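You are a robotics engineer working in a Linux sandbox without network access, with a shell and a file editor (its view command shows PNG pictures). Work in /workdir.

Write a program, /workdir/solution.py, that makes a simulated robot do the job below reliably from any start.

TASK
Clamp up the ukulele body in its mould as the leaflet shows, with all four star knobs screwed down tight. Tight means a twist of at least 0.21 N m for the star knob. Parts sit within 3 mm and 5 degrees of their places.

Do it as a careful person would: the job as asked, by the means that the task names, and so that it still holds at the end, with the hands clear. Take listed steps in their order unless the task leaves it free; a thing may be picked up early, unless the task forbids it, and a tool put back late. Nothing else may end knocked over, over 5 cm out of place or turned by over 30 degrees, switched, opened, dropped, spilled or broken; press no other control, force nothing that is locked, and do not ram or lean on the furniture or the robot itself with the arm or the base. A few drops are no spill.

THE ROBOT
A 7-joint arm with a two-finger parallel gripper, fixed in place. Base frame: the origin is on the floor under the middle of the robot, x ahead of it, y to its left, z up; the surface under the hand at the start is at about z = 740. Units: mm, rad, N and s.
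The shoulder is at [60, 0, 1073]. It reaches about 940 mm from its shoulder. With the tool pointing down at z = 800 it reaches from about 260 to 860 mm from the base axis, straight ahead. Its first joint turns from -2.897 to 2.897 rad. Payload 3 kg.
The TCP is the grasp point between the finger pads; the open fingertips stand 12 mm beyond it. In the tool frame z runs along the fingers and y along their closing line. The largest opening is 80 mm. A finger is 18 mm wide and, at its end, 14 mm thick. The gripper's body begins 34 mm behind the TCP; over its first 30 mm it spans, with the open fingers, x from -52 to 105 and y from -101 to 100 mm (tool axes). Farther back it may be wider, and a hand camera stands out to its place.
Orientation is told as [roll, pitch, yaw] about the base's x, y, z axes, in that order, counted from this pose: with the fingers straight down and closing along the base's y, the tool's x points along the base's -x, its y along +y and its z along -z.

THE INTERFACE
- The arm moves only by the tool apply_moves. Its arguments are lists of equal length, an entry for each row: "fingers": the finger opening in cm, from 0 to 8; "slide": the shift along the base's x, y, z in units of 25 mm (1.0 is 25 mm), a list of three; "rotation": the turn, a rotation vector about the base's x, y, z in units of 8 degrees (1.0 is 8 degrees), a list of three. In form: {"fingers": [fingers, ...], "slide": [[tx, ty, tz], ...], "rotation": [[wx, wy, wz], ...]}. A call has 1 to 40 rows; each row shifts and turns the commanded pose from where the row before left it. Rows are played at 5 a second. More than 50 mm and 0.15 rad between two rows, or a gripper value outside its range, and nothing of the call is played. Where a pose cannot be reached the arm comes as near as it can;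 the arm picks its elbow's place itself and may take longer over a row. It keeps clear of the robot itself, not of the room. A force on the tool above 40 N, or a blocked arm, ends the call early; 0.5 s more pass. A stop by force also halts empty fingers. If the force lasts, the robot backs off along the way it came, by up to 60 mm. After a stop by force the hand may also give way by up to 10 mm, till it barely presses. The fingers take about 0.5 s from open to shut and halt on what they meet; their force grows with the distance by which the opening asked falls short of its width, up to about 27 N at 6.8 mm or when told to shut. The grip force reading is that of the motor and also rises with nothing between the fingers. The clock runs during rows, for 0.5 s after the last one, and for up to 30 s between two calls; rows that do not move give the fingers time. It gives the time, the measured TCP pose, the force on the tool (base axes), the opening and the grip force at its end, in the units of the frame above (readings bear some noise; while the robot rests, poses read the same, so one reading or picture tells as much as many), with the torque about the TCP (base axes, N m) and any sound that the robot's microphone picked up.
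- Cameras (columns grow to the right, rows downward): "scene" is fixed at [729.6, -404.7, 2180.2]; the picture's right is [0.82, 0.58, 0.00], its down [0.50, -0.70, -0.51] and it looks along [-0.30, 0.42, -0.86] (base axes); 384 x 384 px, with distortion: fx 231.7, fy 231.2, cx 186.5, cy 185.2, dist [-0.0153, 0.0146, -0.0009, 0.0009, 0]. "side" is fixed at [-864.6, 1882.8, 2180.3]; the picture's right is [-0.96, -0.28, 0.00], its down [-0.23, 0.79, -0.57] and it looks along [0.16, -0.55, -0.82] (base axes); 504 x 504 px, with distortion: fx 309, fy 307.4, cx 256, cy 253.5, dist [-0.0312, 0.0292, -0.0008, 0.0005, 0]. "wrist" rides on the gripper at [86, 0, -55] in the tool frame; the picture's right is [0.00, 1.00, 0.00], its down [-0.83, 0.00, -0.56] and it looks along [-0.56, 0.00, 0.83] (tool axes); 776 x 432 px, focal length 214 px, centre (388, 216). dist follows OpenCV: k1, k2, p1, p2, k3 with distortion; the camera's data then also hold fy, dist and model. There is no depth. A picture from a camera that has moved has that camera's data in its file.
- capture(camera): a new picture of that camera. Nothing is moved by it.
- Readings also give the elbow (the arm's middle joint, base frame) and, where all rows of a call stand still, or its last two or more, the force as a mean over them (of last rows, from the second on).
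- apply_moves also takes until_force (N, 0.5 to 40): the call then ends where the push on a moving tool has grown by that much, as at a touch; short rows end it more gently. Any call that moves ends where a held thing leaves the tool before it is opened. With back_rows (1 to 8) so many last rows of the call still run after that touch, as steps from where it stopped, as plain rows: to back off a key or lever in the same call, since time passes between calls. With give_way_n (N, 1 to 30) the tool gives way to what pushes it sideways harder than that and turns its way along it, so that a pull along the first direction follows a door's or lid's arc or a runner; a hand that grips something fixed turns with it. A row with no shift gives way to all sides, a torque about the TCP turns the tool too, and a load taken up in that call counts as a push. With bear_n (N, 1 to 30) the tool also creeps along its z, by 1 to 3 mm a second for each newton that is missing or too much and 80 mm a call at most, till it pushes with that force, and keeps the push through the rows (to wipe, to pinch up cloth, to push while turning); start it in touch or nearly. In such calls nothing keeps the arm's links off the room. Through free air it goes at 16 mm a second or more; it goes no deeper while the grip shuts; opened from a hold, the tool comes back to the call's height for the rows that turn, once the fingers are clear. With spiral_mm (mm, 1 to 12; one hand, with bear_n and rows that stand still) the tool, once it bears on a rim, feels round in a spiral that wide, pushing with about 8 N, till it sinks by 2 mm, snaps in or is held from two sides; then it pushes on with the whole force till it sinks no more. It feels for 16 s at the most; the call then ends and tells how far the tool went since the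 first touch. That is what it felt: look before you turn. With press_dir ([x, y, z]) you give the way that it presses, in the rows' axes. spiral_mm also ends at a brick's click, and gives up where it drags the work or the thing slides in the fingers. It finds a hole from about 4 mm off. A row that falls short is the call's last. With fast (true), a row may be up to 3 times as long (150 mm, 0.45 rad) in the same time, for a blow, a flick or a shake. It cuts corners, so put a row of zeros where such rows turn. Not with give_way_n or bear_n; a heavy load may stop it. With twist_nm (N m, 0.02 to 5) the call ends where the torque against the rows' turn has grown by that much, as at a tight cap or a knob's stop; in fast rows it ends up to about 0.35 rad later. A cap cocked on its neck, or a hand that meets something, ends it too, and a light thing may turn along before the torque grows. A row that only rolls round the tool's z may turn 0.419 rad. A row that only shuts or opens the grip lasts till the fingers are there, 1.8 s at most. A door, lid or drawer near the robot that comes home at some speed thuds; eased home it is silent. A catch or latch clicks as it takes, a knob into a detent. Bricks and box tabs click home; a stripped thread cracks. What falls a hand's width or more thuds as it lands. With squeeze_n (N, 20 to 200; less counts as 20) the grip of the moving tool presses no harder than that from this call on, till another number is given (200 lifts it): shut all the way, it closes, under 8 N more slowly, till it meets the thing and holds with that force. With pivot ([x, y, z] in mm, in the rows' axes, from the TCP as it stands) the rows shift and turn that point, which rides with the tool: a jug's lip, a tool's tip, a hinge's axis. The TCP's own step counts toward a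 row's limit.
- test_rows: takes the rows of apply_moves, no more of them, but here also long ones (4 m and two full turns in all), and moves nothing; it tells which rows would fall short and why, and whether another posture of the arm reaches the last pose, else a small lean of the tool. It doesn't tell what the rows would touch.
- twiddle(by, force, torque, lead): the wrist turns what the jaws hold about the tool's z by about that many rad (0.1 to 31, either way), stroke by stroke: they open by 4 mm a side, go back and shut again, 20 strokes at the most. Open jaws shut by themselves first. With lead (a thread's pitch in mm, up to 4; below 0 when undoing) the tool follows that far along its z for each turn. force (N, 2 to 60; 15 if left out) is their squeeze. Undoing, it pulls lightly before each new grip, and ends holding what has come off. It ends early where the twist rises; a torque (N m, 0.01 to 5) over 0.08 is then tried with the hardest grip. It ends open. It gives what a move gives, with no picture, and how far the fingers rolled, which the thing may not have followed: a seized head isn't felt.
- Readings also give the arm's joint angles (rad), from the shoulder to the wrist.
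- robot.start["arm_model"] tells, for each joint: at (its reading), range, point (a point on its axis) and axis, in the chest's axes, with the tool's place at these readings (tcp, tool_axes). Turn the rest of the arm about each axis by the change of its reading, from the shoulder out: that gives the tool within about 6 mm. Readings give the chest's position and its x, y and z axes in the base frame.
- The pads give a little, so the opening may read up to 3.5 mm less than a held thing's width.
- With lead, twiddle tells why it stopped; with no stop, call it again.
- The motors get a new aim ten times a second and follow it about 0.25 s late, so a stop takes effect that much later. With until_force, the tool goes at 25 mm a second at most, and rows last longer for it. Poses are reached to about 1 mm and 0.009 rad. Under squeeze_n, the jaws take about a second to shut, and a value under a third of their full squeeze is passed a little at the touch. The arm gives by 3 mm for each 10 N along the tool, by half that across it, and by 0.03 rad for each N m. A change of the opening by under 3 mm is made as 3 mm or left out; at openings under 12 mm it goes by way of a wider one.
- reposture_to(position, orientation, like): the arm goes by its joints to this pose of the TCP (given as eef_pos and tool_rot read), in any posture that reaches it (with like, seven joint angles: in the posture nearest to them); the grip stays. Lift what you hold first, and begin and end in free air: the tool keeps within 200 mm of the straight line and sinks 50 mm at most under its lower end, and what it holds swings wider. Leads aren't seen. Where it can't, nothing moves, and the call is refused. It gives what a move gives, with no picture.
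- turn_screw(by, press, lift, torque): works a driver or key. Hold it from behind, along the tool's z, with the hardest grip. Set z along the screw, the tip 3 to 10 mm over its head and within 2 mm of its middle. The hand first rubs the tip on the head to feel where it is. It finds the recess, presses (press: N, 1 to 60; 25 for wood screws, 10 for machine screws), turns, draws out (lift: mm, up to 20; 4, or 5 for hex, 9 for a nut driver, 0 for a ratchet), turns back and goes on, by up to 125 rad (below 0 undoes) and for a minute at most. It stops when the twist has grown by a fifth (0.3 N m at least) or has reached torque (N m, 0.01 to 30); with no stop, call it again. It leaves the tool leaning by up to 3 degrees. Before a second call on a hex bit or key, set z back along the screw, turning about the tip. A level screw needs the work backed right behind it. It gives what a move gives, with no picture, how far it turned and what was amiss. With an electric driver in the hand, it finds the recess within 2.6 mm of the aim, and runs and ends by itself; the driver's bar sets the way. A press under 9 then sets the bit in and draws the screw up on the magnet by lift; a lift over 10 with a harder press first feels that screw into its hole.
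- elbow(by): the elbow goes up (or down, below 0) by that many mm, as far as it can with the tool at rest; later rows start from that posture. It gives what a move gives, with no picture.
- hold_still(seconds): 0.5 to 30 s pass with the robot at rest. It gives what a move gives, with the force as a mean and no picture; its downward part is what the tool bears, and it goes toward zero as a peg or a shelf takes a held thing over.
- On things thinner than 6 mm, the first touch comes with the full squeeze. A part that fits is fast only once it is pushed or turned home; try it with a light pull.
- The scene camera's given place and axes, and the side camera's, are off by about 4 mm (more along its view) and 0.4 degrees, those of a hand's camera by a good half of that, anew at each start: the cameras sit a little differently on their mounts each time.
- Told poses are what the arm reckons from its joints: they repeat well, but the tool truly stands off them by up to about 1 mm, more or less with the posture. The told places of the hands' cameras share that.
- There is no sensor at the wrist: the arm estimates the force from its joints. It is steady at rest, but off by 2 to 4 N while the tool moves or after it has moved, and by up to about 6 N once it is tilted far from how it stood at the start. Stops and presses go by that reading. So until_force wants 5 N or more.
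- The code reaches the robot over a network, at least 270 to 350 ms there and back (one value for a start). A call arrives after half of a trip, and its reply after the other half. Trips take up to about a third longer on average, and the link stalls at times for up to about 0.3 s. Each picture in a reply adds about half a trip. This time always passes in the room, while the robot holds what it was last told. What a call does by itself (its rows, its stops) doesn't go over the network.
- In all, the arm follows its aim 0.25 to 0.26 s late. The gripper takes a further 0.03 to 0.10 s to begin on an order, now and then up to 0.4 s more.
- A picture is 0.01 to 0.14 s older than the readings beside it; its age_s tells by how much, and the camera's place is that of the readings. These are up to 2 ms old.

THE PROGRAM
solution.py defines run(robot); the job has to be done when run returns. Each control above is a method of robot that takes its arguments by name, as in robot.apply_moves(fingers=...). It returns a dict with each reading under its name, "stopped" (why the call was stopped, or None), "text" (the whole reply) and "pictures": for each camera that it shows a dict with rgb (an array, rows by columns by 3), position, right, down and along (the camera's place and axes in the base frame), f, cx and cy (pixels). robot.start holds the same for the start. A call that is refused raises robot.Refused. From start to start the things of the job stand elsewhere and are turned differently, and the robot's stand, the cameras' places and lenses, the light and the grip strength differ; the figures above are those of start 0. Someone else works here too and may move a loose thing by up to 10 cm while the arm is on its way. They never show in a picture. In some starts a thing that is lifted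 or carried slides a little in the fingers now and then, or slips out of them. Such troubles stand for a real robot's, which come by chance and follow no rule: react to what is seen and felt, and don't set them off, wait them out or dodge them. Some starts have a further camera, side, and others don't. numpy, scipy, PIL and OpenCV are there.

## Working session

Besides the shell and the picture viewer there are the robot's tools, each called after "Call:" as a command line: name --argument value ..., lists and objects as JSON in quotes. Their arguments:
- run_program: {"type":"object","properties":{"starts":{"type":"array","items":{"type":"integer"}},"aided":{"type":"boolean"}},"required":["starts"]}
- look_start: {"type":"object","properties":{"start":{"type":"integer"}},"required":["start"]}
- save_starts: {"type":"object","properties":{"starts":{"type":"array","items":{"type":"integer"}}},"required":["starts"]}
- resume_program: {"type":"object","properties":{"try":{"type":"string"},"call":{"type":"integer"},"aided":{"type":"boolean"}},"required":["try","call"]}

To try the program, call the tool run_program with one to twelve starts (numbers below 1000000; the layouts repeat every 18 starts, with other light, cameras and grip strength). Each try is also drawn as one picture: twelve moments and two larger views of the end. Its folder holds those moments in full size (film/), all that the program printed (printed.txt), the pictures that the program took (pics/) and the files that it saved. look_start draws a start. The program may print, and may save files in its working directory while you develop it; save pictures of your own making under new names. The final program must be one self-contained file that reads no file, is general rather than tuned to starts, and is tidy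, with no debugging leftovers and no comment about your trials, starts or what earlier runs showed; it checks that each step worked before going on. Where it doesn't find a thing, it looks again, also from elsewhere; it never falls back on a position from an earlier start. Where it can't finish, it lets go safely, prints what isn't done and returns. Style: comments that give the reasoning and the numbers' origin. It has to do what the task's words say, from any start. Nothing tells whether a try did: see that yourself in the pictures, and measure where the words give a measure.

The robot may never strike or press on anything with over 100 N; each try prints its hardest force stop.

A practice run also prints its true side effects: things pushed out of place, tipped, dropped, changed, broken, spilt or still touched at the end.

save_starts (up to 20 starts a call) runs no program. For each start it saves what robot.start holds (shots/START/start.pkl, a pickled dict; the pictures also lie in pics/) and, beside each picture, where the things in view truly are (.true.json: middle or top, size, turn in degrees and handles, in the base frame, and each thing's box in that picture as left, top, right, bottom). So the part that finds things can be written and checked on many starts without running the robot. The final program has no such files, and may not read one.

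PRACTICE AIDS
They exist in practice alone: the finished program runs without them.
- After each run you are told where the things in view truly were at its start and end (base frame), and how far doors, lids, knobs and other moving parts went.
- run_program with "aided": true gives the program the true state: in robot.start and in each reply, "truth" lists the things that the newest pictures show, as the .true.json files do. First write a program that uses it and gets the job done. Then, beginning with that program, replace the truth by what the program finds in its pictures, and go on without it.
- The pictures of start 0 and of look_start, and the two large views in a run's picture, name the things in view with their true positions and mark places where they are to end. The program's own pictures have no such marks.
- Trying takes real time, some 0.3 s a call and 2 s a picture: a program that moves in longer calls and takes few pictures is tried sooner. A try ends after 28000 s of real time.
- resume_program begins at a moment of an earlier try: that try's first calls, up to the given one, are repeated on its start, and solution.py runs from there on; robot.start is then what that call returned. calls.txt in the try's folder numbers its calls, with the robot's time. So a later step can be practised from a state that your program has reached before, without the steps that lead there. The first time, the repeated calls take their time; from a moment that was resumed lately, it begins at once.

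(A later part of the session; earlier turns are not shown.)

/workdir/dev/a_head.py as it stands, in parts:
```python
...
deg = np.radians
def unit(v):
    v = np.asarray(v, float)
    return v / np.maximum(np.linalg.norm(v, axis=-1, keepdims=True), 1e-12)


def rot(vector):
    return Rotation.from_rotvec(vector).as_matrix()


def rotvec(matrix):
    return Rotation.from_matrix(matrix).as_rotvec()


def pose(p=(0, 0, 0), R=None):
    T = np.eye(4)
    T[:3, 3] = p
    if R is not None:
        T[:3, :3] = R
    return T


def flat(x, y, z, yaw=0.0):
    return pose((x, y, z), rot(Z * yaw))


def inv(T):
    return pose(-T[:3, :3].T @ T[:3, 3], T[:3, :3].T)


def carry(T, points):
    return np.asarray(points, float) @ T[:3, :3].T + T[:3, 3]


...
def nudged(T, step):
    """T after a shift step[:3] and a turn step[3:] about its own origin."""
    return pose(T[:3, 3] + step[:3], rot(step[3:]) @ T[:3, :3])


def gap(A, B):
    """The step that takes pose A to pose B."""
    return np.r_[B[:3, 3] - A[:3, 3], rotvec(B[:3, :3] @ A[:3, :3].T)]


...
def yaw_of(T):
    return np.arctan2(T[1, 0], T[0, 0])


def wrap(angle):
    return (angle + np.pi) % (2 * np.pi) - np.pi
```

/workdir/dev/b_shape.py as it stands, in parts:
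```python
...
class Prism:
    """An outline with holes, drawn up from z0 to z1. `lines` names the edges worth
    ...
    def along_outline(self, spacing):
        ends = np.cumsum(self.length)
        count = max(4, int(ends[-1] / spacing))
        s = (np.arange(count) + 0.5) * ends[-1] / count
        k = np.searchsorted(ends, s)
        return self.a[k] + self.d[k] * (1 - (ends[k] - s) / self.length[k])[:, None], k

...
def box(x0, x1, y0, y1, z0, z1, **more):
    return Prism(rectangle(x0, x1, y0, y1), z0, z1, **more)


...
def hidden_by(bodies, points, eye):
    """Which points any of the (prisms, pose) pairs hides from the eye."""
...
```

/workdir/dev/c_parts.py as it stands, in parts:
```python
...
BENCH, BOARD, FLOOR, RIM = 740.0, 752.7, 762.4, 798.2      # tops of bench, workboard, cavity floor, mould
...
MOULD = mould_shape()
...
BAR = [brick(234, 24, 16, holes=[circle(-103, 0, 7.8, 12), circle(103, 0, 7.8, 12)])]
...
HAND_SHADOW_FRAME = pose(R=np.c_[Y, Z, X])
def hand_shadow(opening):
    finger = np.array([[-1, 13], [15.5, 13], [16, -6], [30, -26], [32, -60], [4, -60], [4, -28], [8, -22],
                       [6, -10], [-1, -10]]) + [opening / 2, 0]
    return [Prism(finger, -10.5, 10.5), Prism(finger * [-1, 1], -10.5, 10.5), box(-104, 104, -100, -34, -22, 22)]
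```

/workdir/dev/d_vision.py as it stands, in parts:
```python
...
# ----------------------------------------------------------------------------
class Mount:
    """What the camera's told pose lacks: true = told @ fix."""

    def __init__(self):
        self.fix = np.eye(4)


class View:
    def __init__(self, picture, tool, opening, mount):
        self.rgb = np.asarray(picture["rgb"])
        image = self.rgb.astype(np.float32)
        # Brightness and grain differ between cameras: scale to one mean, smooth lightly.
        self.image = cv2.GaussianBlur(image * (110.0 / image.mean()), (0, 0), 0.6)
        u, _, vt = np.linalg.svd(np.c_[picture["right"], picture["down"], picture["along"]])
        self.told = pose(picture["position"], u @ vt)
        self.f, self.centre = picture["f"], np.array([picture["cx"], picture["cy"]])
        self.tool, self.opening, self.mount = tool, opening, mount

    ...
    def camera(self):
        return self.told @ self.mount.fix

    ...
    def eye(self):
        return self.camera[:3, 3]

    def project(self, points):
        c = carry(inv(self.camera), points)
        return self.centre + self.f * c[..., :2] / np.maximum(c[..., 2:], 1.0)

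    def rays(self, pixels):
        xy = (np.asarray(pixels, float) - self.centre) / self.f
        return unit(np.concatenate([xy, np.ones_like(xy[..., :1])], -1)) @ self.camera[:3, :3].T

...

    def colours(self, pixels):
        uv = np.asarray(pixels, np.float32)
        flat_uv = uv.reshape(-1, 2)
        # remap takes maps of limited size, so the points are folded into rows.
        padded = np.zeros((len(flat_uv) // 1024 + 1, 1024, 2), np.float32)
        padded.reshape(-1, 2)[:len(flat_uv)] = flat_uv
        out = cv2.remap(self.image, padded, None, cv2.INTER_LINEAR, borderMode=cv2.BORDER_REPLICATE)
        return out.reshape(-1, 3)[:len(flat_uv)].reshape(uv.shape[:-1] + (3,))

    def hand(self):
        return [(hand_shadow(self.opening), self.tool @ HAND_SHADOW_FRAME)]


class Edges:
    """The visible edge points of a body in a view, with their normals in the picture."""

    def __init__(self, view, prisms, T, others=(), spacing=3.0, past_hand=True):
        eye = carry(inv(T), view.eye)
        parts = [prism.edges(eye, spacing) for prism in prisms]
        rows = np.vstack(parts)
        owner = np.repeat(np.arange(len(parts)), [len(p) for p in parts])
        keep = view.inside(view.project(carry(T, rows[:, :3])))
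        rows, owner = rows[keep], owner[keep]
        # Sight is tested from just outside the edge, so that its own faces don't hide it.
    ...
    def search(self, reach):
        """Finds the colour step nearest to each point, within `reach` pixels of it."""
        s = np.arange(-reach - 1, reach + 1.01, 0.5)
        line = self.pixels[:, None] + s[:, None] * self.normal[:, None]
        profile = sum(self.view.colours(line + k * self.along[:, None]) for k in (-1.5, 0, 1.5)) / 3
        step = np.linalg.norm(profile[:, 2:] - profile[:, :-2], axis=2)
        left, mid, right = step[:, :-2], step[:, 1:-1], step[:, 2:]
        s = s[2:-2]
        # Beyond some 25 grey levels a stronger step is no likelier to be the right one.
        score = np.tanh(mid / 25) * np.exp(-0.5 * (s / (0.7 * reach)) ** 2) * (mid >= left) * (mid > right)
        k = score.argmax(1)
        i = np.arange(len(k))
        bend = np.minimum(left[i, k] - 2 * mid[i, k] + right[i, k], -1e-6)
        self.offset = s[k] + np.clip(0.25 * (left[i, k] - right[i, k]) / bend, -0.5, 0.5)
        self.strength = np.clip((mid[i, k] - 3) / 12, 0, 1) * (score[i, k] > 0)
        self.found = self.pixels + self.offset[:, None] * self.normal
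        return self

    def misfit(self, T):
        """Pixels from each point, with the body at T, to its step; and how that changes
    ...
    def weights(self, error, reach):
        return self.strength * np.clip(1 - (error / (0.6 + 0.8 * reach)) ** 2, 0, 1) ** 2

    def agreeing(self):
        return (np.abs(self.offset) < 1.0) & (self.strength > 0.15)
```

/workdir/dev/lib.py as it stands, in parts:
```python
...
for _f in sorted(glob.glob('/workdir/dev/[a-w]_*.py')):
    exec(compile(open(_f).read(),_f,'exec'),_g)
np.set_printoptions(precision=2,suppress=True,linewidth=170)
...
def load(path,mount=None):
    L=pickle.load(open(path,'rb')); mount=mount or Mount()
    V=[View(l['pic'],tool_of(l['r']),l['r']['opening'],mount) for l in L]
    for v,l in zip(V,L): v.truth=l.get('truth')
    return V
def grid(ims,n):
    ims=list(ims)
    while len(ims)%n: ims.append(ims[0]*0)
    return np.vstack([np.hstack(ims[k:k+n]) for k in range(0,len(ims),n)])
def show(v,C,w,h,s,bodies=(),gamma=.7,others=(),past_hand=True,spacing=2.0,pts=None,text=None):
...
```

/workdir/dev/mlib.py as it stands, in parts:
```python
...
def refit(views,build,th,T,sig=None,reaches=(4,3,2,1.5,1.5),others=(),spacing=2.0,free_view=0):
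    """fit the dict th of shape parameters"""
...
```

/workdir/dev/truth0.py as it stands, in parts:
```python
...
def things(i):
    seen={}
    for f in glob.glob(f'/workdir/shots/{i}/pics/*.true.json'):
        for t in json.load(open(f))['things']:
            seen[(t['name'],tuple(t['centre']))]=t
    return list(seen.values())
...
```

View /workdir/v/a.png

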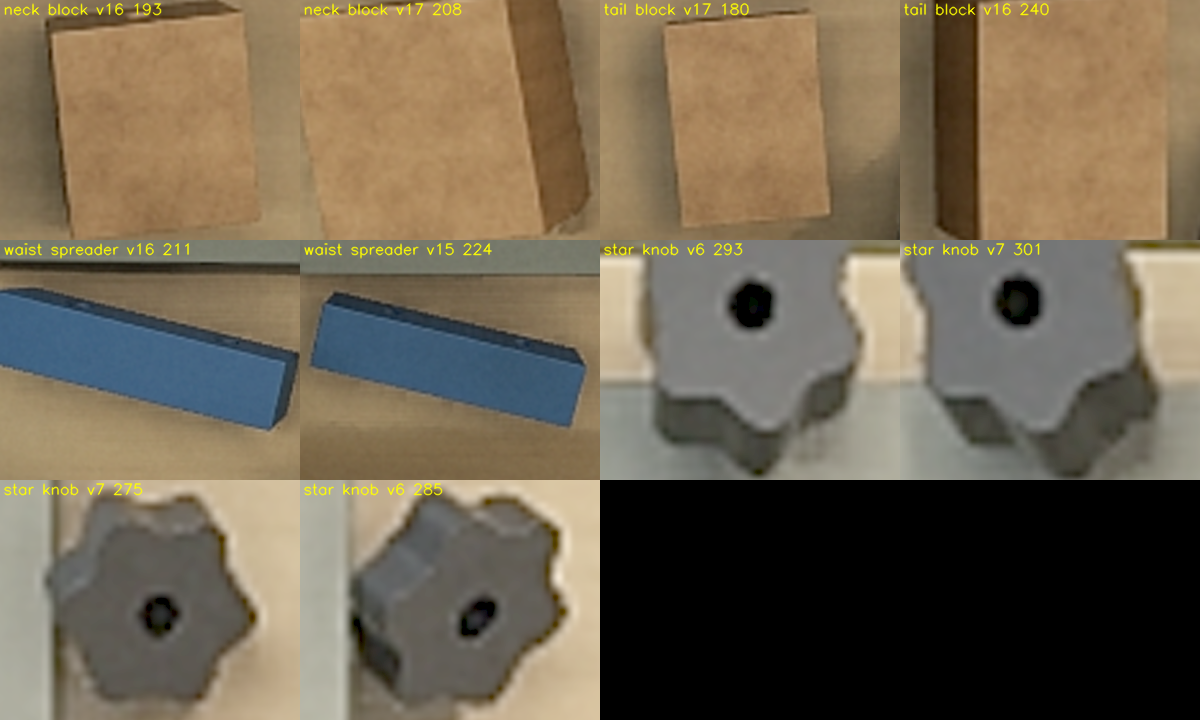

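```bash
cd /workdir; cat >> dev/d_vision.py <<'E'
def fit(views, prisms, T, spread, others=(), reaches=(5, 3, 2, 1.5), spacing=2.5, axes=np.eye(3), prior=None):
    """Moves a body from T till its edges lie on the pictures' colour steps. `spread` is how far
    it may be from `prior`: three shifts along and three turns about the columns of `axes`.
    Returns the pose and the share of its visible edges that the pictures bear out."""
    prior = T if prior is None else prior
    basis = np.kron(np.eye(2), axes)
    stiffness = basis @ np.diag(1 / np.maximum(spread, 1e-5) ** 2) @ basis.T
    for reach in reaches:
        seen = [Edges(view, prisms, T, others, spacing).search(reach) for view in views]
        for _ in range(2):
            H, g = stiffness.copy(), stiffness @ gap(T, prior)
            for edges in seen:
                error, slope, points = edges.misfit(T)
                J = np.c_[slope, np.cross(points - T[:3, 3], slope)]
                weight = edges.weights(error, reach)
                H += J.T @ (J * weight[:, None])
                g += J.T @ (weight * error)
            T = nudged(T, np.linalg.solve(H, g))
    return T, borne_out(views, prisms, T, others, spacing)


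def borne_out(views, prisms, T, others=(), spacing=2.5):
    agree = np.concatenate([Edges(view, prisms, T, others, spacing).search(2).agreeing() for view in views])
    return agree.sum() / (len(agree) + 5)      # a handful of points proves nothing


def calibrate(views, prisms, T, reaches=(10, 7, 5, 3, 2, 1.5, 1.5)):
    """Fits the camera's mount and the place of a level body together. The views must be
    turned against each other, or a shift of the one can't be told from a shift of the other."""
    mount, first = views[0].mount, T
    stiffness = 1 / np.r_[30, 30, 3, 1e-5, 1e-5, 0.1, [5] * 3, [0.01] * 3] ** 2
    for reach in reaches:
        H = np.diag(stiffness)
        g = stiffness * np.r_[gap(T, first), gap(mount.fix, np.eye(4))]
        for view in views:
            edges = Edges(view, prisms, T, spacing=4.0).search(reach)
            error, slope, points = edges.misfit(T)
            R = view.camera[:3, :3]
            J = np.c_[slope, np.cross(points - T[:3, 3], slope), -slope @ R, -np.cross(points - view.eye, slope) @ R]
            weight = edges.weights(error, reach)
            H += J.T @ (J * weight[:, None])
            g += J.T @ (weight * error)
        step = np.linalg.solve(H, g)
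        T, mount.fix = nudged(T, step[:6]), mount.fix @ pose(step[6:9], rot(step[9:]))
    return T


class Plan:
    """A level rectangle of the room as a raster, on which pictures are laid out flat."""

    def __init__(self, frame, x0, x1, y0, y1, cell):
        self.frame, self.corner, self.cell = frame, np.array([x0, y0]), cell
        self.xy = np.stack(np.meshgrid(np.arange(x0, x1, cell), np.arange(y0, y1, cell)), -1)

    def picture(self, view, z):
        """The view's colours as if all lay at height z, and where they are valid."""
        points = carry(self.frame, np.dstack([self.xy, np.full(self.xy.shape[:2], z)]))
        pixels = view.project(points).astype(np.float32)
        valid = cv2.remap(view.clear_of_hand(), pixels, None, cv2.INTER_NEAREST) > 0
        valid &= (points - view.eye) @ view.camera[:3, 2] > 1
        return cv2.remap(view.image, pixels, None, cv2.INTER_LINEAR, borderMode=cv2.BORDER_REPLICATE), valid

    def grain(self, views, z, blur):
        """How clearly and in which direction edges run at height z, with the angle doubled so
        that dark to light counts like light to dark. Edges at other heights differ between
        the views and so fade in the mean."""
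        total, count = 0, 0
        for view in views:
            image, valid = self.picture(view, z)
            gx, gy = (cv2.Sobel(image, -1, *d) / 4 for d in ((1, 0), (0, 1)))
            field = np.dstack([np.sum(gx * gx - gy * gy, 2), np.sum(2 * gx * gy, 2)])
            field /= np.linalg.norm(field, axis=2, keepdims=True) + 12 ** 2
            total, count = total + field * valid[..., None], count + valid
        return cv2.GaussianBlur((total / np.maximum(count, 1)[..., None]).astype(np.float32), (0, 0), blur)

    def match(self, views, prism, z, yaws, most=4):
        """The best places for a prism whose top lies at height z, as (score, pose)."""
        field = self.grain(views, z, 1.0)
        xy, k = prism.along_outline(self.cell)
        half = int(np.linalg.norm(xy, axis=1).max() / self.cell) + 2
        best, turn = np.full(field.shape[:2], -1.0), np.zeros(field.shape[:2])
        for yaw in yaws:
            at = np.round(xy @ rot(Z * yaw)[:2, :2].T / self.cell).astype(int) + half
            angle = 2 * (np.arctan2(prism.normal[k, 1], prism.normal[k, 0]) + yaw)
            score = 0
            for channel, wave in enumerate((np.cos(angle), np.sin(angle))):
                kernel = np.zeros((2 * half + 1, 2 * half + 1), np.float32)
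                np.add.at(kernel, (at[:, 1], at[:, 0]), wave / len(k))
                score = score + cv2.filter2D(field[..., channel], -1, kernel, borderType=cv2.BORDER_CONSTANT)
            turn[score > best] = yaw
            best = np.maximum(best, score)
        peaks = np.argwhere(best >= cv2.dilate(best, np.ones((9, 9))))
        peaks = sorted(map(tuple, peaks), key=lambda p: -best[p])[:most]
        return [(best[p], self.frame @ flat(*self.xy[p], z - prism.z1, turn[p])) for p in peaks]


E
python3 - <<'E'
import re
p='/workdir/dev/d_vision.py'; s=open(p).read()
s=s.replace('''        return [(hand_shadow(self.opening), self.tool @ HAND_SHADOW_FRAME)]
''','''        return [(hand_shadow(self.opening), self.tool @ HAND_SHADOW_FRAME)]

    def clear_of_hand(self):
        """A mask of the pixels that show the room."""
        if self.mask is None:
            rows, columns = self.rgb.shape[:2]
            pixels = np.stack(np.meshgrid(np.arange(2, columns, 4), np.arange(2, rows, 4)), -1)
            hidden = hidden_by(self.hand(), self.eye + 400 * self.rays(pixels.reshape(-1, 2)), self.eye)
            mask = (~hidden).reshape(pixels.shape[:2]).astype(np.uint8)
            self.mask = cv2.erode(cv2.resize(mask, (columns, rows), interpolation=cv2.INTER_NEAREST),
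                                  np.ones((7, 7)), borderValue=0)
        return self.mask
''')
s=s.replace("self.tool, self.opening, self.mount = tool, opening, mount","self.tool, self.opening, self.mount, self.mask = tool, opening, mount, None")
open(p,'w').write(s)
E
cat > dev/t1.py <<'E'
exec(open('/workdir/dev/lib.py').read())
import time
out={}
for f in sorted(glob.glob('runs/0[01]*_start*/scan.pkl')):
    if not f.startswith(('runs/009','runs/010','runs/011')): continue
    i=int(f.split('start')[1].split('/')[0]); V=load(f); M0=pickle.load(open(f,'rb'))[1]['M']
    t=time.time()
    c=Plan(np.eye(4),-100,1000,-800,800,4.0).match(V[:1],MOULD[0],RIM,deg(np.arange(0,360,3)),3)
    t1=time.time()-t
    r=[fit(V[:1],MOULD,T,[20,20,5,.01,.01,.1],reaches=(8,5,3,2),spacing=5) for s,T in c]
    T=max(r,key=lambda x:x[1])[0]; T=flat(T[0,3],T[1,3],0,yaw_of(T))
    print(i,' '.join(f'{s:.2f}/{q[1]:.2f}' for (s,_),q in zip(c,r)),gap(M0,T)[[0,1,5]]*[1,1,57.3],f'{t1:.1f}s',end=' ')
    M=calibrate(V[1:],MOULD,M0); fx=V[0].mount.fix
    print(gap(M0,M)[[0,1,2,5]]*[1,1,1,57.3],fx[:3,3],np.degrees(rotvec(fx[:3,:3])),round(borne_out(V[1:],MOULD,M),2),(inv(V[3].tool)@V[3].camera)[:3,3])
    out[i]=(f,M,fx)
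pickle.dump(out,open('dev/surveys.pkl','wb'))
E
time python3 dev/t1.py
```

```text
13 0.69/0.96 0.50/0.49 0.41/0.53 [-0.65 -1.8  -0.12] 1.5s [-1.36 -1.08  0.42 -0.01] [-0.91 -0.66  0.03] [-0.15 -0.06 -0.14] 0.96 [ 87.2    0.57 -54.23]
4 0.62/0.96 0.47/0.50 0.44/0.41 [ 0.25 -0.82 -0.15] 1.9s [-0.41  1.12 -0.05 -0.01] [-1.9  -1.46  1.03] [ 0.01  0.19 -0.02] 0.97 [ 85.73  -1.46 -54.25]
7 0.66/0.93 0.39/0.43 0.34/0.39 [-4.26  0.03  0.05] 1.6s [-2.26  0.46  0.57  0.13] [-0.17  0.22 -0.29] [-0.06 -0.09 -0.12] 0.97 [ 84.93   1.13 -55.93]
0 0.64/0.96 0.42/0.40 0.37/0.40 [-0.27  1.67 -0.31] 1.7s [-0.86 -0.58  0.1   0.02] [ 0.39 -0.56  5.77] [ 0.1   0.11 -0.36] 0.97 [ 83.66   1.52 -49.99]
1 0.68/0.95 0.40/0.42 0.34/0.48 [-7.29 -2.75  0.07] 1.4s [-1.18 -0.55  0.98  0.01] [0.93 1.47 2.12] [-0.27 -0.    0.12] 0.96 [ 83.38   2.89 -54.49]
10 0.48/0.96 0.45/0.48 0.35/0.38 [5.35 0.98 0.01] 1.5s [0.9  1.58 0.09 0.05] [ 0.5   2.14 -2.83] [ 0.13  0.03 -0.06] 0.97 [ 85.53  -0.52 -59.23]
11 0.64/0.97 0.47/0.53 0.47/0.39 [-1.19 -3.15  0.03] 1.7s [-0.3  -0.51  1.18  0.02] [ 1.12  0.06 -0.48] [-0.01  0.04  0.04] 0.98 [ 86.99   1.55 -55.68]
12 0.66/0.94 0.43/0.48 0.42/0.48 [-3.88  7.18  0.47] 1.3s [ 1.67  0.83  1.51 -0.04] [ 1.34 -2.63 -1.93] [-0.38 -0.41  0.34] 0.97 [ 88.48   0.42 -55.96]
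14 0.71/0.96 0.40/0.40 0.38/0.38 [ 3.7   2.17 -0.02] 1.6s [ 0.87  0.23  0.66 -0.01] [-0.09 -1.28 -0.46] [ 0.07 -0.11 -0.1 ] 0.97 [ 86.64  -1.2  -55.3 ]
2 0.54/0.94 0.44/0.42 0.39/0.42 [-2.95  2.72  0.09] 1.4s [ 0.82 -1.34  0.73 -0.01] [ 0.96 -0.14  2.33] [-0.03 -0.2  -0.11] 0.97 [ 86.25   1.55 -53.18]
3 0.72/0.98 0.48/0.49 0.43/0.53 [-4.4   3.88  0.21] 1.3s [0.77 0.25 0.52 0.05] [-0.11  0.84  1.29] [-0.16 -0.12  0.04] 0.97 [ 84.44  -1.15 -54.28]
5 0.69/0.95 0.34/0.49 0.31/0.45 [ 0.11  1.57 -0.16] 1.3s [ 1.22  0.74 -0.17  0.01] [ 0.76  1.01 -0.3 ] [-0.07 -0.04 -0.13] 0.96 [ 85.11  -0.02 -55.82]
6 0.58/0.97 0.42/0.41 0.33/0.47 [-2.7  -5.35  0.05] 1.5s [ 0.46 -1.46  0.4   0.03] [ 2.58 -0.6  -0.23] [-0.2   0.07  0.1 ] 0.98 [ 87.8    3.04 -54.85]
8 0.68/0.97 0.48/0.45 0.45/0.52 [ 6.86 -0.35 -0.02] 1.1s [ 1.63  0.55 -0.12  0.05] [ 2.23  1.31 -4.88] [ 0.01  0.05 -0.09] 0.95 [ 87.9    1.28 -59.92]
9 0.67/0.94 0.46/0.37 0.43/0.58 [-3.35 -3.03 -0.04] 1.2s [-0.45 -1.36 -0.11  0.04] [ 0.6  -0.11  0.85] [-0.13  0.14 -0.06] 0.97 [ 86.89   0.62 -54.09]
15 0.64/0.94 0.44/0.44 0.38/0.36 [0.63 6.57 0.06] 1.3s [-0.45  1.55 -0.21  0.02] [-1.32 -0.95  1.33] [-0.1  -0.15 -0.04] 0.97 [ 84.81  -2.   -53.93]
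16 0.67/0.94 0.43/0.46 0.42/0.44 [-4.78 -3.49  0.16] 1.3s [ 1.03 -0.51 -0.81  0.03] [0.72 1.98 4.25] [-0.15  0.13  0.14] 0.96 [ 81.91   0.23 -52.9 ]
17 0.68/0.98 0.49/0.48 0.47/0.45 [-1.1  -0.14  0.08] 1.3s [ 1.07  1.21 -0.41  0.1 ] [ 1.73  0.97 -0.84] [-0.09 -0.04 -0.08] 0.97 [ 84.57   1.25 -56.96]
real	0m36.429s
user	0m35.988s
sys	0m0.436s
```

```bash
cd /workdir; ls runs/005_start0 runs/005_start0/film runs/006_start0 runs/008_start0; python3 - <<'E'
import pickle,numpy as np
s=pickle.load(open('shots/0/start.pkl','rb'))
m=s['arm_model']
for k,v in m.items(): print(k,v)
print([k for k in s])
E
```

```text
runs/005_start0:
calls.txt
film
film.png
pics
printed.txt
solution.py

runs/005_start0/film:
00_0s.png
01_6s.png
02_18s.png
03_24s.png
04_35s.png
05_41s.png
06_55s.png
07_62s.png
08_68s.png
09_70s.png
10_75s.png
11_77s.png

runs/006_start0:
calls.txt
film
film.png
pics
printed.txt
solution.py

runs/008_start0:
calls.txt
film
film.png
log.pkl
pics
printed.txt
solution.py
start.pkl
at [0.00209, -0.35709, -0.44698, 2.48273, -0.18256, 0.99082, -0.31835]
range [[-2.86234, 2.86234], [-1.72788, 1.72788], [-2.86234, 2.86234], [0.10472, 3.03687], [-2.86234, 2.86234], [-0.57596, 3.12414], [-3.64774, 2.07694]]
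point [[60.0, 0.0, 0.0], [60.0, 0.0, 0.0], [-50.4, -0.2, 296.1], [19.3, -35.7, 322.1], [361.8, -164.8, 179.6], [361.8, -164.8, 179.6], [445.4, -192.5, 72.6]]
axis [[0.0, 0.0, 1.0], [-0.002, 1.0, 0.0], [-0.3495, -0.0007, 0.9369], [0.4031, 0.9026, 0.151], [0.7942, -0.263, -0.5479], [0.3138, 0.9495, -0.0009], [-0.0002, -0.0008, -1.0]]
slides [False, False, False, False, False, False, False]
tcp [445.3, -192.6, -27.4]
tool_axes [[-1.0, 0.0009, 0.0002], [0.0009, 1.0, -0.0008], [-0.0002, -0.0008, -1.0]]
['stopped', 'text', 't', 'eef_pos', 'tool_rot', 'force', 'torque', 'opening', 'gripper_force', 'joint angles', 'elbow', 'chest position', 'chest axes', 'pictures', 'arm_model']
```

```bash
cd /workdir; python3 - <<'E'
import cv2,numpy as np
ims=[cv2.imread(f'runs/005_start0/film/{n}.png') for n in ['01_6s','03_24s','05_41s','08_68s']]
print(ims[0].shape)
cv2.imwrite('v/a.png',np.vstack([np.hstack(ims[:2]),np.hstack(ims[2:])]))
E
cat runs/005_start0/calls.txt | head -5 | cut -c1-300
```

```text
(400, 640, 3)
1 1.9 s apply_moves
2 2.9 s apply_moves
3 3.9 s apply_moves
4 4.9 s apply_moves
5 5.9 s apply_moves
```

View /workdir/v/a.png

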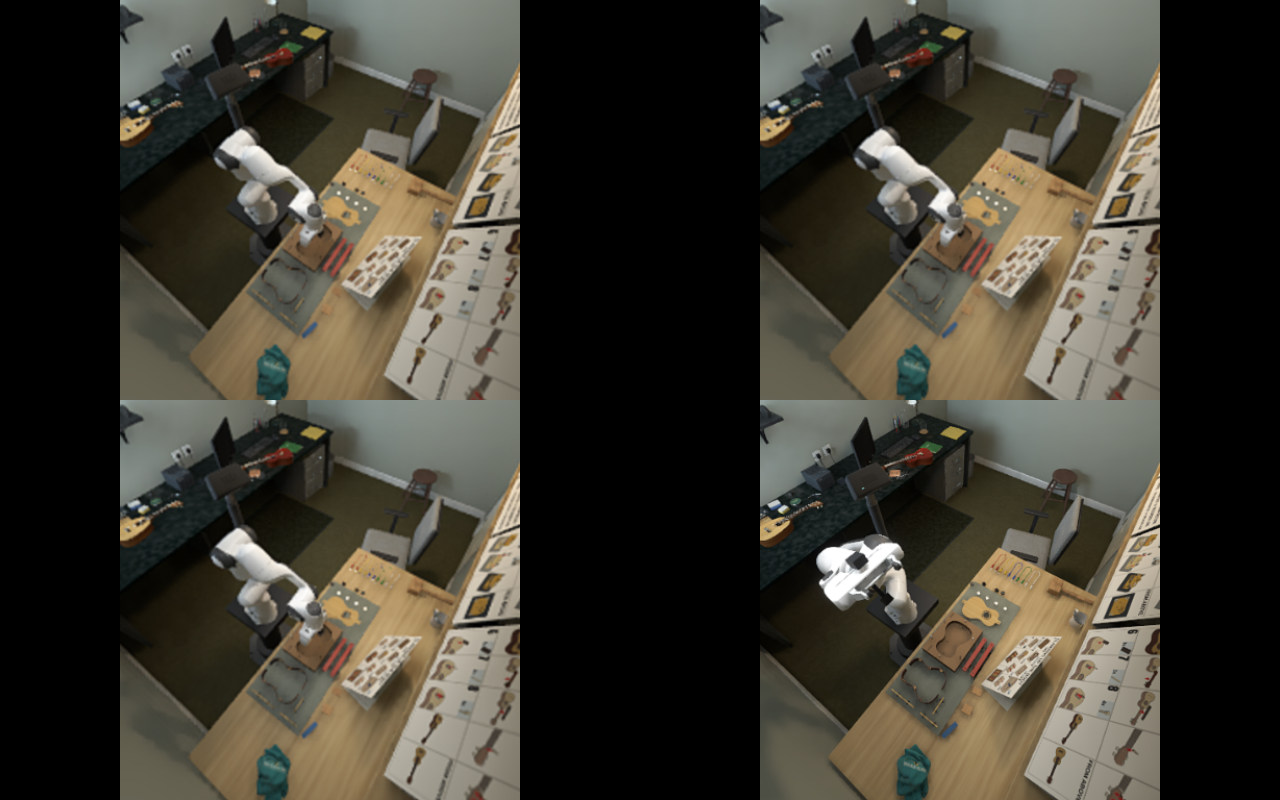

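```bash
cd /workdir; ls runs/006_start0/pics runs/008_start0/pics runs/005_start0/pics | grep -v json | tr '\n' ' '; python3 - <<'E'
import cv2,numpy as np,glob
fs=sorted(glob.glob('runs/005_start0/pics/*scene.png'))[-6:]+sorted(glob.glob('runs/006_start0/pics/*scene.png'))[-6:]
print(fs)
E
```

```text
runs/005_start0/pics: 000_scene.png 000_side.png 000_wrist.png 050_wrist.png 052_wrist.png 054_wrist.png 057_wrist.png 059_wrist.png 065_scene.png 067_scene.png 069_scene.png 071_scene.png  runs/006_start0/pics: 000_scene.png 000_side.png 000_wrist.png  runs/008_start0/pics: 000_scene.png 000_side.png 000_wrist.png ['runs/005_start0/pics/000_scene.png', 'runs/005_start0/pics/065_scene.png', 'runs/005_start0/pics/067_scene.png', 'runs/005_start0/pics/069_scene.png', 'runs/005_start0/pics/071_scene.png', 'runs/006_start0/pics/000_scene.png']
```

```bash
cd /workdir; python3 - <<'E'
import cv2,numpy as np,glob
ims=[cv2.resize(cv2.imread(f'runs/005_start0/pics/{n}_scene.png')[110:290,30:210],None,fx=1.7,fy=1.7,interpolation=cv2.INTER_CUBIC) for n in ['065','067','069','071']]
cv2.imwrite('v/a.png',np.hstack(ims))
E
```

```text
(no output)
```

View /workdir/v/a.png

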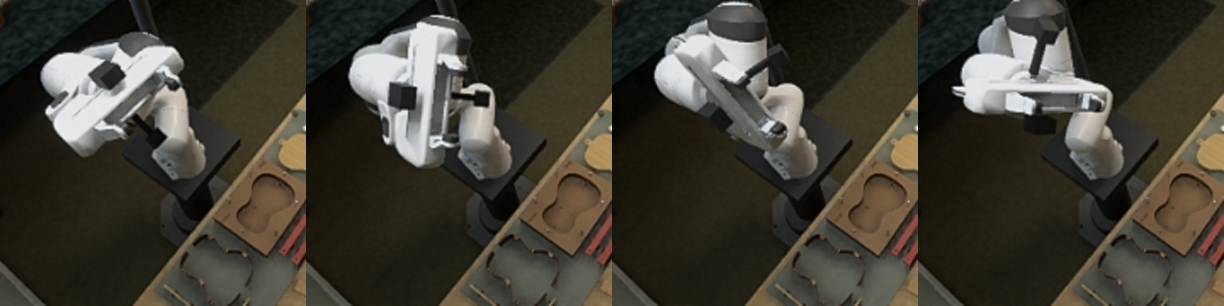

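```bash
cd /workdir; cat > dev/t2.py <<'E'
exec(open('/workdir/dev/lib.py').read())
sys.path.insert(0,'dev'); import truth0
S=pickle.load(open('dev/surveys.pkl','rb'))
kit=('bent side','brace','clamp bar','washer','body mould','workboard','soundboard','block','spreader','knob')
ALL={}
for i in range(18):
    f,M,fx=S[i]; seen={}
    for l in pickle.load(open(f,'rb')):
        for t in l['truth'] or []: seen[(t['name'],tuple(t['centre']))]=t
    for j in (i,i+18):
        for t in truth0.things(j): seen[(t['name'],tuple(t['centre']))]=t
    ALL[i]=list(seen.values()); s=''
    for t in sorted(seen.values(),key=lambda t:t['name']):
        if any(k in t['name'] for k in kit): continue
        p=carry(inv(M),t['centre'])
        if 'leaflet' in t['name'] or (abs(p[1])<720 and p[0]<480): s+=f" {t['name'].split()[-1][:7]}({p[0]:.0f},{p[1]:.0f},h{t['foot_top_z'][1]-740:.0f},{np.degrees(wrap(deg(t['yaw'])-yaw_of(M))):.0f})"
    print(i,sum('knob' in t['name'] for t in seen.values()),s)
pickle.dump(ALL,open('dev/alltruth.pkl','wb'))
print({t['name']:t['size'] for i in ALL for t in ALL[i] if not any(k in t['name'] for k in kit)})
E
python3 dev/t2.py
```

```text
Traceback (most recent call last):
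  File "/workdir/dev/t2.py", line 16, in <module>
    if 'leaflet' in t['name'] or (abs(p[1])<720 and p[0]<480): s+=f" {t['name'].split()[-1][:7]}({p[0]:.0f},{p[1]:.0f},h{t['foot_top_z'][1]-740:.0f},{np.degrees(wrap(deg(t['yaw'])-yaw_of(M))):.0f})"
                                                                                                                         ~^^^^^^^^^^^^^^
KeyError: 'foot_top_z'
```

```bash
cd /workdir; sed -i "s/h{t\['foot_top_z'\]\[1\]-740:.0f}/h{t.get('foot_top_z',[0,740])[1]-740:.0f}/; s/deg(t\['yaw'\])/deg(t.get('yaw',0))/; s/t\['size'\] for/t.get('size') for/" dev/t2.py; python3 dev/t2.py
```

```text
0 4  leaflet(408,74,h265,-100) t-shirt(231,-650,h0,-0)
1 4  t-shirt(232,-651,h0,-45)
2 4  t-shirt(231,-650,h0,-45)
3 3  leaflet(398,79,h265,-86) t-shirt(229,-650,h0,-0)
4 4  leaflet(383,46,h265,-92) t-shirt(231,-652,h0,0)
5 4 
6 4  t-shirt(230,-650,h0,-45)
7 4  plug(80,641,h14,170) leaflet(348,-18,h265,-90) t-shirt(230,-653,h0,-45) plug(-30,642,h14,119)
8 2  leaflet(349,102,h265,-91) t-shirt(228,-651,h0,-0)
9 4  t-shirt(231,-649,h0,-45)
10 4  t-shirt(228,-651,h0,-45)
11 4  t-shirt(230,-650,h0,-45)
12 4  t-shirt(229,-651,h0,0)
13 5  t-shirt(231,-650,h0,0)
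14 4  t-shirt(229,-651,h0,0)
15 4  leaflet(387,59,h265,-97) t-shirt(229,-651,h0,-45)
16 4  t-shirt(229,-650,h0,-0)
17 2 
{'mould leaflet': [420.0, 193.0, 265.0], 'teal t-shirt': None, 'yellow plug': [14.0, 14.0, 70.0], 'blue plug': [14.0, 14.0, 70.0]}
```

```bash
cd /workdir; cat >> dev/lib.py <<'E'
def survey(i):
    f,M,fx=pickle.load(open('/workdir/dev/surveys.pkl','rb'))[i]; V=load('/workdir/'+f); V[0].mount.fix=fx
    return V,M
E
cat > dev/t3.py <<'E'
exec(open('/workdir/dev/lib.py').read())
ims=[]
for i,k in ((7,2),(7,5),(8,7),(13,9),(2,6),(10,12)):
    V,M=survey(i); ims.append(cv2.resize(V[k].rgb[::-1,::-1,::-1],None,fx=.62,fy=.62,interpolation=cv2.INTER_AREA))
cv2.imwrite('v/a.png',grid(ims,3))
E
python3 dev/t3.py
```

```text
(no output)
```

View /workdir/v/a.png

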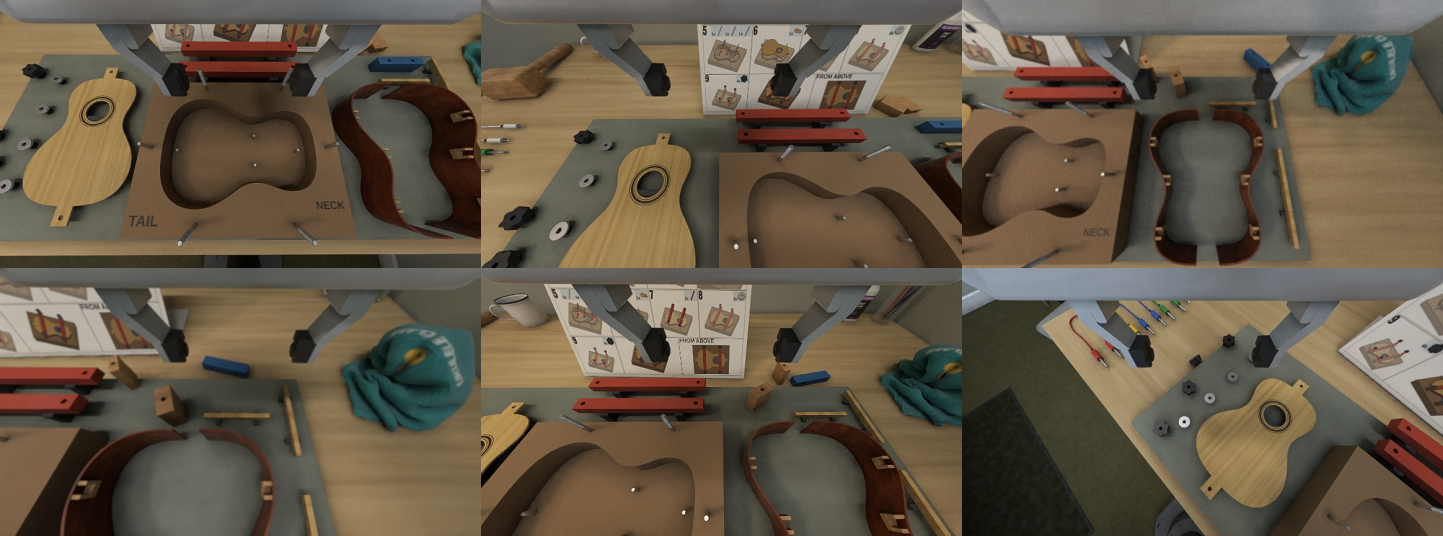

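```bash
cd /workdir; cat >> dev/c_parts.py <<'E'
# The leaflet is a folded card, 420 wide, 193 deep and 265 high. It is a prism on its side:
# LEAFLET_FRAME takes it to a level frame under the middle of its front foot, x towards its back.
LEAFLET = [Prism([[0, 0], [193, 0], [96.5, 265]], -210, 210)]
LEAFLET_FRAME = pose(R=np.c_[X, Z, -Y])


E
cat > dev/f_find.py <<'E'
def find_leaflet(views, mould):
    """Tries places behind the workboard for the one where the card's front is paler (bluer) just
    within its border than just outside it. Returns the fitted pose, or None."""
    up = unit([96.5, 0, 265])
    foot = np.linspace(-200, 200, 21)[:, None] * Y
    flank = np.linspace(10, 200, 10)[:, None] * up
    border = np.vstack([foot, flank + 210 * Y, flank - 210 * Y])
    inwards = np.repeat([up, -Y, Y], [21, 10, 10], 0)
    places = np.array([mould @ flat(x, y, BENCH, deg(yaw)) for x in range(190, 460, 5)
                       for y in range(-260, 260, 8) for yaw in range(-30, 31, 2)])
    total, count = 0, 0
    for view in views:
        blue, seen = [], True
        for points in (border + 5 * inwards, border - 6 * inwards):
            pixels = view.project(points @ places[:, :3, :3].transpose(0, 2, 1) + places[:, None, :3, 3])
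            blue.append(lookup(view.image[..., 2], pixels))
            seen = seen & (lookup(view.clear_of_hand(), pixels) > 0)
        total += np.sum(np.tanh((blue[0] - blue[1]) / 60) * seen, 1)
        count += seen.sum(1)
    score = total / (count + 20)
    if score.max() < 0.25:
        return None
    return fit(views, LEAFLET, places[score.argmax()] @ LEAFLET_FRAME, [10, 10, 0.5, 0, 0, 0.05], spacing=8)[0]


E
python3 - <<'E'
p='/workdir/dev/d_vision.py'; s=open(p).read()
a=s.index("    def colours(self, pixels):"); b=s.index("    def hand(self):")
s=s[:a]+s[b:]
s=s.replace("class Mount:",'''def lookup(image, pixels):
    """The image's values at any array of pixels; zero outside it."""
    listed = np.reshape(pixels, (-1, 2))
    # remap takes maps of limited size, so the points are folded into rows.
    folded = np.zeros((len(listed) // 1024 + 1, 1024, 2), np.float32)
    folded.reshape(-1, 2)[:len(listed)] = listed
    values = cv2.remap(np.ascontiguousarray(image), folded, None, cv2.INTER_LINEAR)
    return values.reshape((-1,) + image.shape[2:])[:len(listed)].reshape(np.shape(pixels)[:-1] + image.shape[2:])


class Mount:''')
s=s.replace("self.view.colours(line + k","lookup(self.view.image, line + k")
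open(p,'w').write(s)
E
cat > dev/t3.py <<'E'
exec(open('/workdir/dev/lib.py').read().replace("open(_f).read()","open(_f).read().replace('    if score.max() < 0.25','    print(round(score.max(),2),end=\" \")\\n    if score.max() < 0.25')"))
import time
out={}
for i in range(18):
    V,M=survey(i); t=time.time()
    L=find_leaflet([V[5],V[6]],M); F=inv(M)@L@inv(LEAFLET_FRAME); out[i]=L
    a=yaw_of(F); print(i,F[:2,3].round(),np.degrees(a).round(1),'centre',carry(F,[96.5,0,0])[:2].round(),'foot x at y=-110,0,110',[round(F[0,3]-(y-F[1,3])*np.tan(a)) for y in(-110,0,110)],f'{time.time()-t:.1f}s')
pickle.dump(out,open('dev/leaflets.pkl','wb'))
E
python3 dev/t3.py
```

```text
0.57 0 [319.  91.] -10.3 centre [414.  74.] foot x at y=-110,0,110 [283, 302, 322] 3.7s
0.57 1 [293.  15.] 1.1 centre [390.  17.] foot x at y=-110,0,110 [296, 294, 292] 2.7s
0.6 2 [278.   0.] -1.5 centre [374.  -2.] foot x at y=-110,0,110 [275, 278, 281] 2.8s
0.57 3 [310.  73.] 4.0 centre [406.  80.] foot x at y=-110,0,110 [323, 315, 307] 2.7s
0.6 4 [293.  50.] -2.0 centre [389.  47.] foot x at y=-110,0,110 [287, 291, 295] 2.8s
0.59 5 [310.  34.] 10.4 centre [405.  52.] foot x at y=-110,0,110 [336, 316, 296] 3.5s
0.58 6 [297.  43.] 4.0 centre [393.  50.] foot x at y=-110,0,110 [308, 300, 292] 3.6s
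0.41 7 [269. -13.] -2.1 centre [366. -17.] foot x at y=-110,0,110 [266, 270, 274] 3.5s
0.45 8 [270. 102.] 2.2 centre [366. 106.] foot x at y=-110,0,110 [278, 274, 269] 3.8s
0.59 9 [285.  56.] -1.1 centre [381.  55.] foot x at y=-110,0,110 [281, 284, 286] 3.4s
0.62 10 [315.  44.] -6.7 centre [411.  33.] foot x at y=-110,0,110 [297, 310, 323] 3.5s
0.58 11 [284.   3.] -3.3 centre [380.  -2.] foot x at y=-110,0,110 [277, 283, 290] 3.6s
0.58 12 [314.   2.] 1.1 centre [411.   3.] foot x at y=-110,0,110 [316, 314, 312] 3.7s
0.58 13 [308.   6.] 2.2 centre [404.  10.] foot x at y=-110,0,110 [312, 308, 304] 3.0s
0.54 14 [274.  52.] 0.0 centre [370.  52.] foot x at y=-110,0,110 [274, 274, 274] 2.8s
0.58 15 [298.  71.] -7.2 centre [394.  59.] foot x at y=-110,0,110 [276, 289, 303] 3.1s
0.58 16 [307. -10.] 5.2 centre [403.  -1.] foot x at y=-110,0,110 [316, 306, 296] 2.7s
0.6 17 [316.  34.] -4.8 centre [412.  26.] foot x at y=-110,0,110 [304, 313, 323] 2.7s
```

```bash
cd /workdir; cat > dev/t4.py <<'E'
exec(open('/workdir/dev/lib.py').read())
LL=pickle.load(open('dev/leaflets.pkl','rb')); ims=[]
for i,k in ((0,5),(0,6),(7,5),(7,6)):
    V,M=survey(i); v=V[k]
    ims.append(show(v,carry(LL[i],[20,60,0]),640,330,1.6,[(LEAFLET,LL[i])],spacing=8,gamma=1)[::-1,::-1])
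cv2.imwrite('v/a.png',grid(ims,2))
E
python3 dev/t4.py
```

```text
(no output)
```

View /workdir/v/a.png

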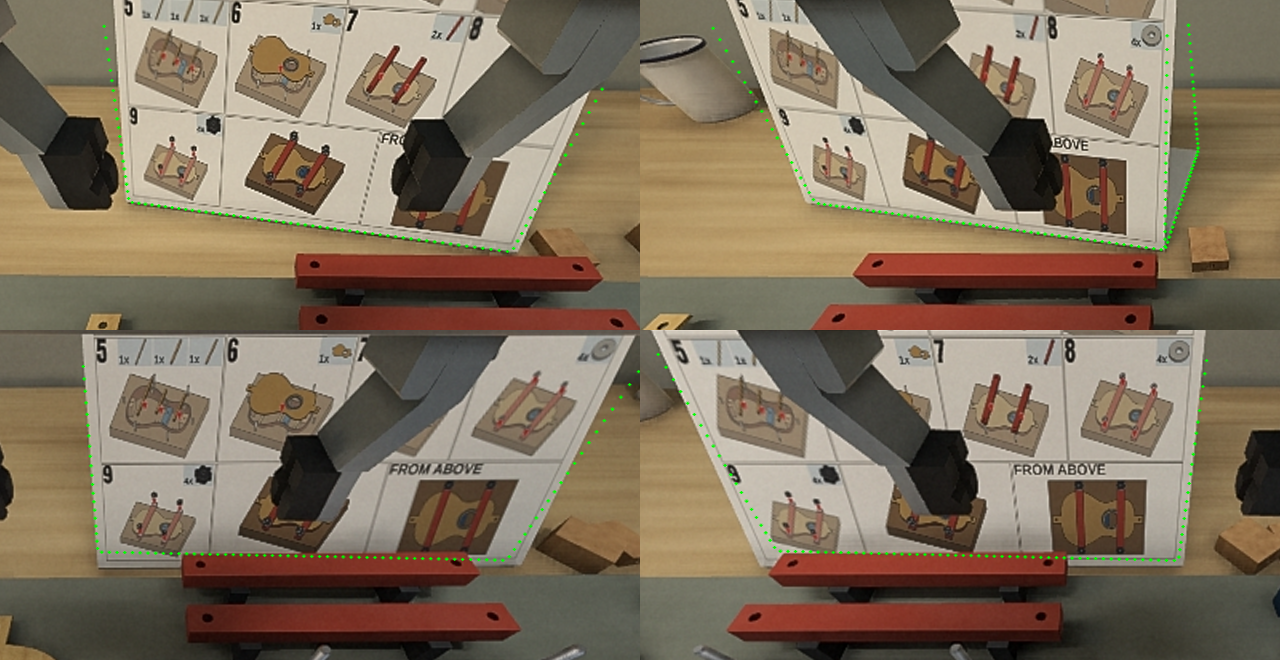

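```bash
cd /workdir; cat > dev/t4.py <<'E'
exec(open('/workdir/dev/mlib.py').read())
LL=pickle.load(open('dev/leaflets.pkl','rb')); ims=[]
for i in (0,3,12,13):
    V,M=survey(i); F=LL[i]@inv(LEAFLET_FRAME)
    G=F@pose(R=rot(Y*deg(-66)))   # x up the face, z its normal
    bars=[(BAR,M@flat(x,0,786.7,np.pi/2)) for x in (157,209)]
    face=[box(0,282,-210,210,-1,0,lines='t')]
    vs=[V[k] for k in (0,1,2,3,4,5,6,7,10,11,12,13)]
    G,s=fit(vs,face,G,[10,10,.3,1e-3,.2,.05],bars,reaches=(10,8,5,3,2,2),spacing=6,axes=F[:3,:3])
    print(i,carry(inv(M),G[:3,3]),np.degrees(np.arcsin(G[2,0])),s,end=' ')
    refit(vs,lambda p:[box(p['a'],p['b'],-p['w'],p['w'],-1,0,lines='t')],dict(a=0,b=282,w=210),G,sig=dict(b=30),reaches=(8,5,3,2),others=bars,spacing=6)
    if i==0:
        for k in (5,6): ims.append(show(V[k],carry(G,[60,0,0]),640,330,1.6,[(face,G)],spacing=8,gamma=1)[::-1,::-1])
cv2.imwrite('v/a.png',grid(ims,2))
E
python3 dev/t4.py
```

```text
0 [315.6   90.4  742.66] 62.24218712956554 0.9374337221633086 rms 0.38 w 0.92 a=0.09 b=282.00(±15.0) w=210.33
3 [307.33  72.71 741.24] 63.29573758291169 0.8921568627450981 rms 0.47 w 0.86 a=0.10 b=282.00(±15.0) w=210.25
12 [311.95   1.5  741.48] 64.09336214015099 0.9014423076923077 rms 0.43 w 0.88 a=0.07 b=282.00(±15.0) w=210.50
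13 [306.39   6.68 741.04] 63.52010450253118 0.9299221357063404 rms 0.4 w 0.89 a=0.05 b=282.00(±15.0) w=210.33
```

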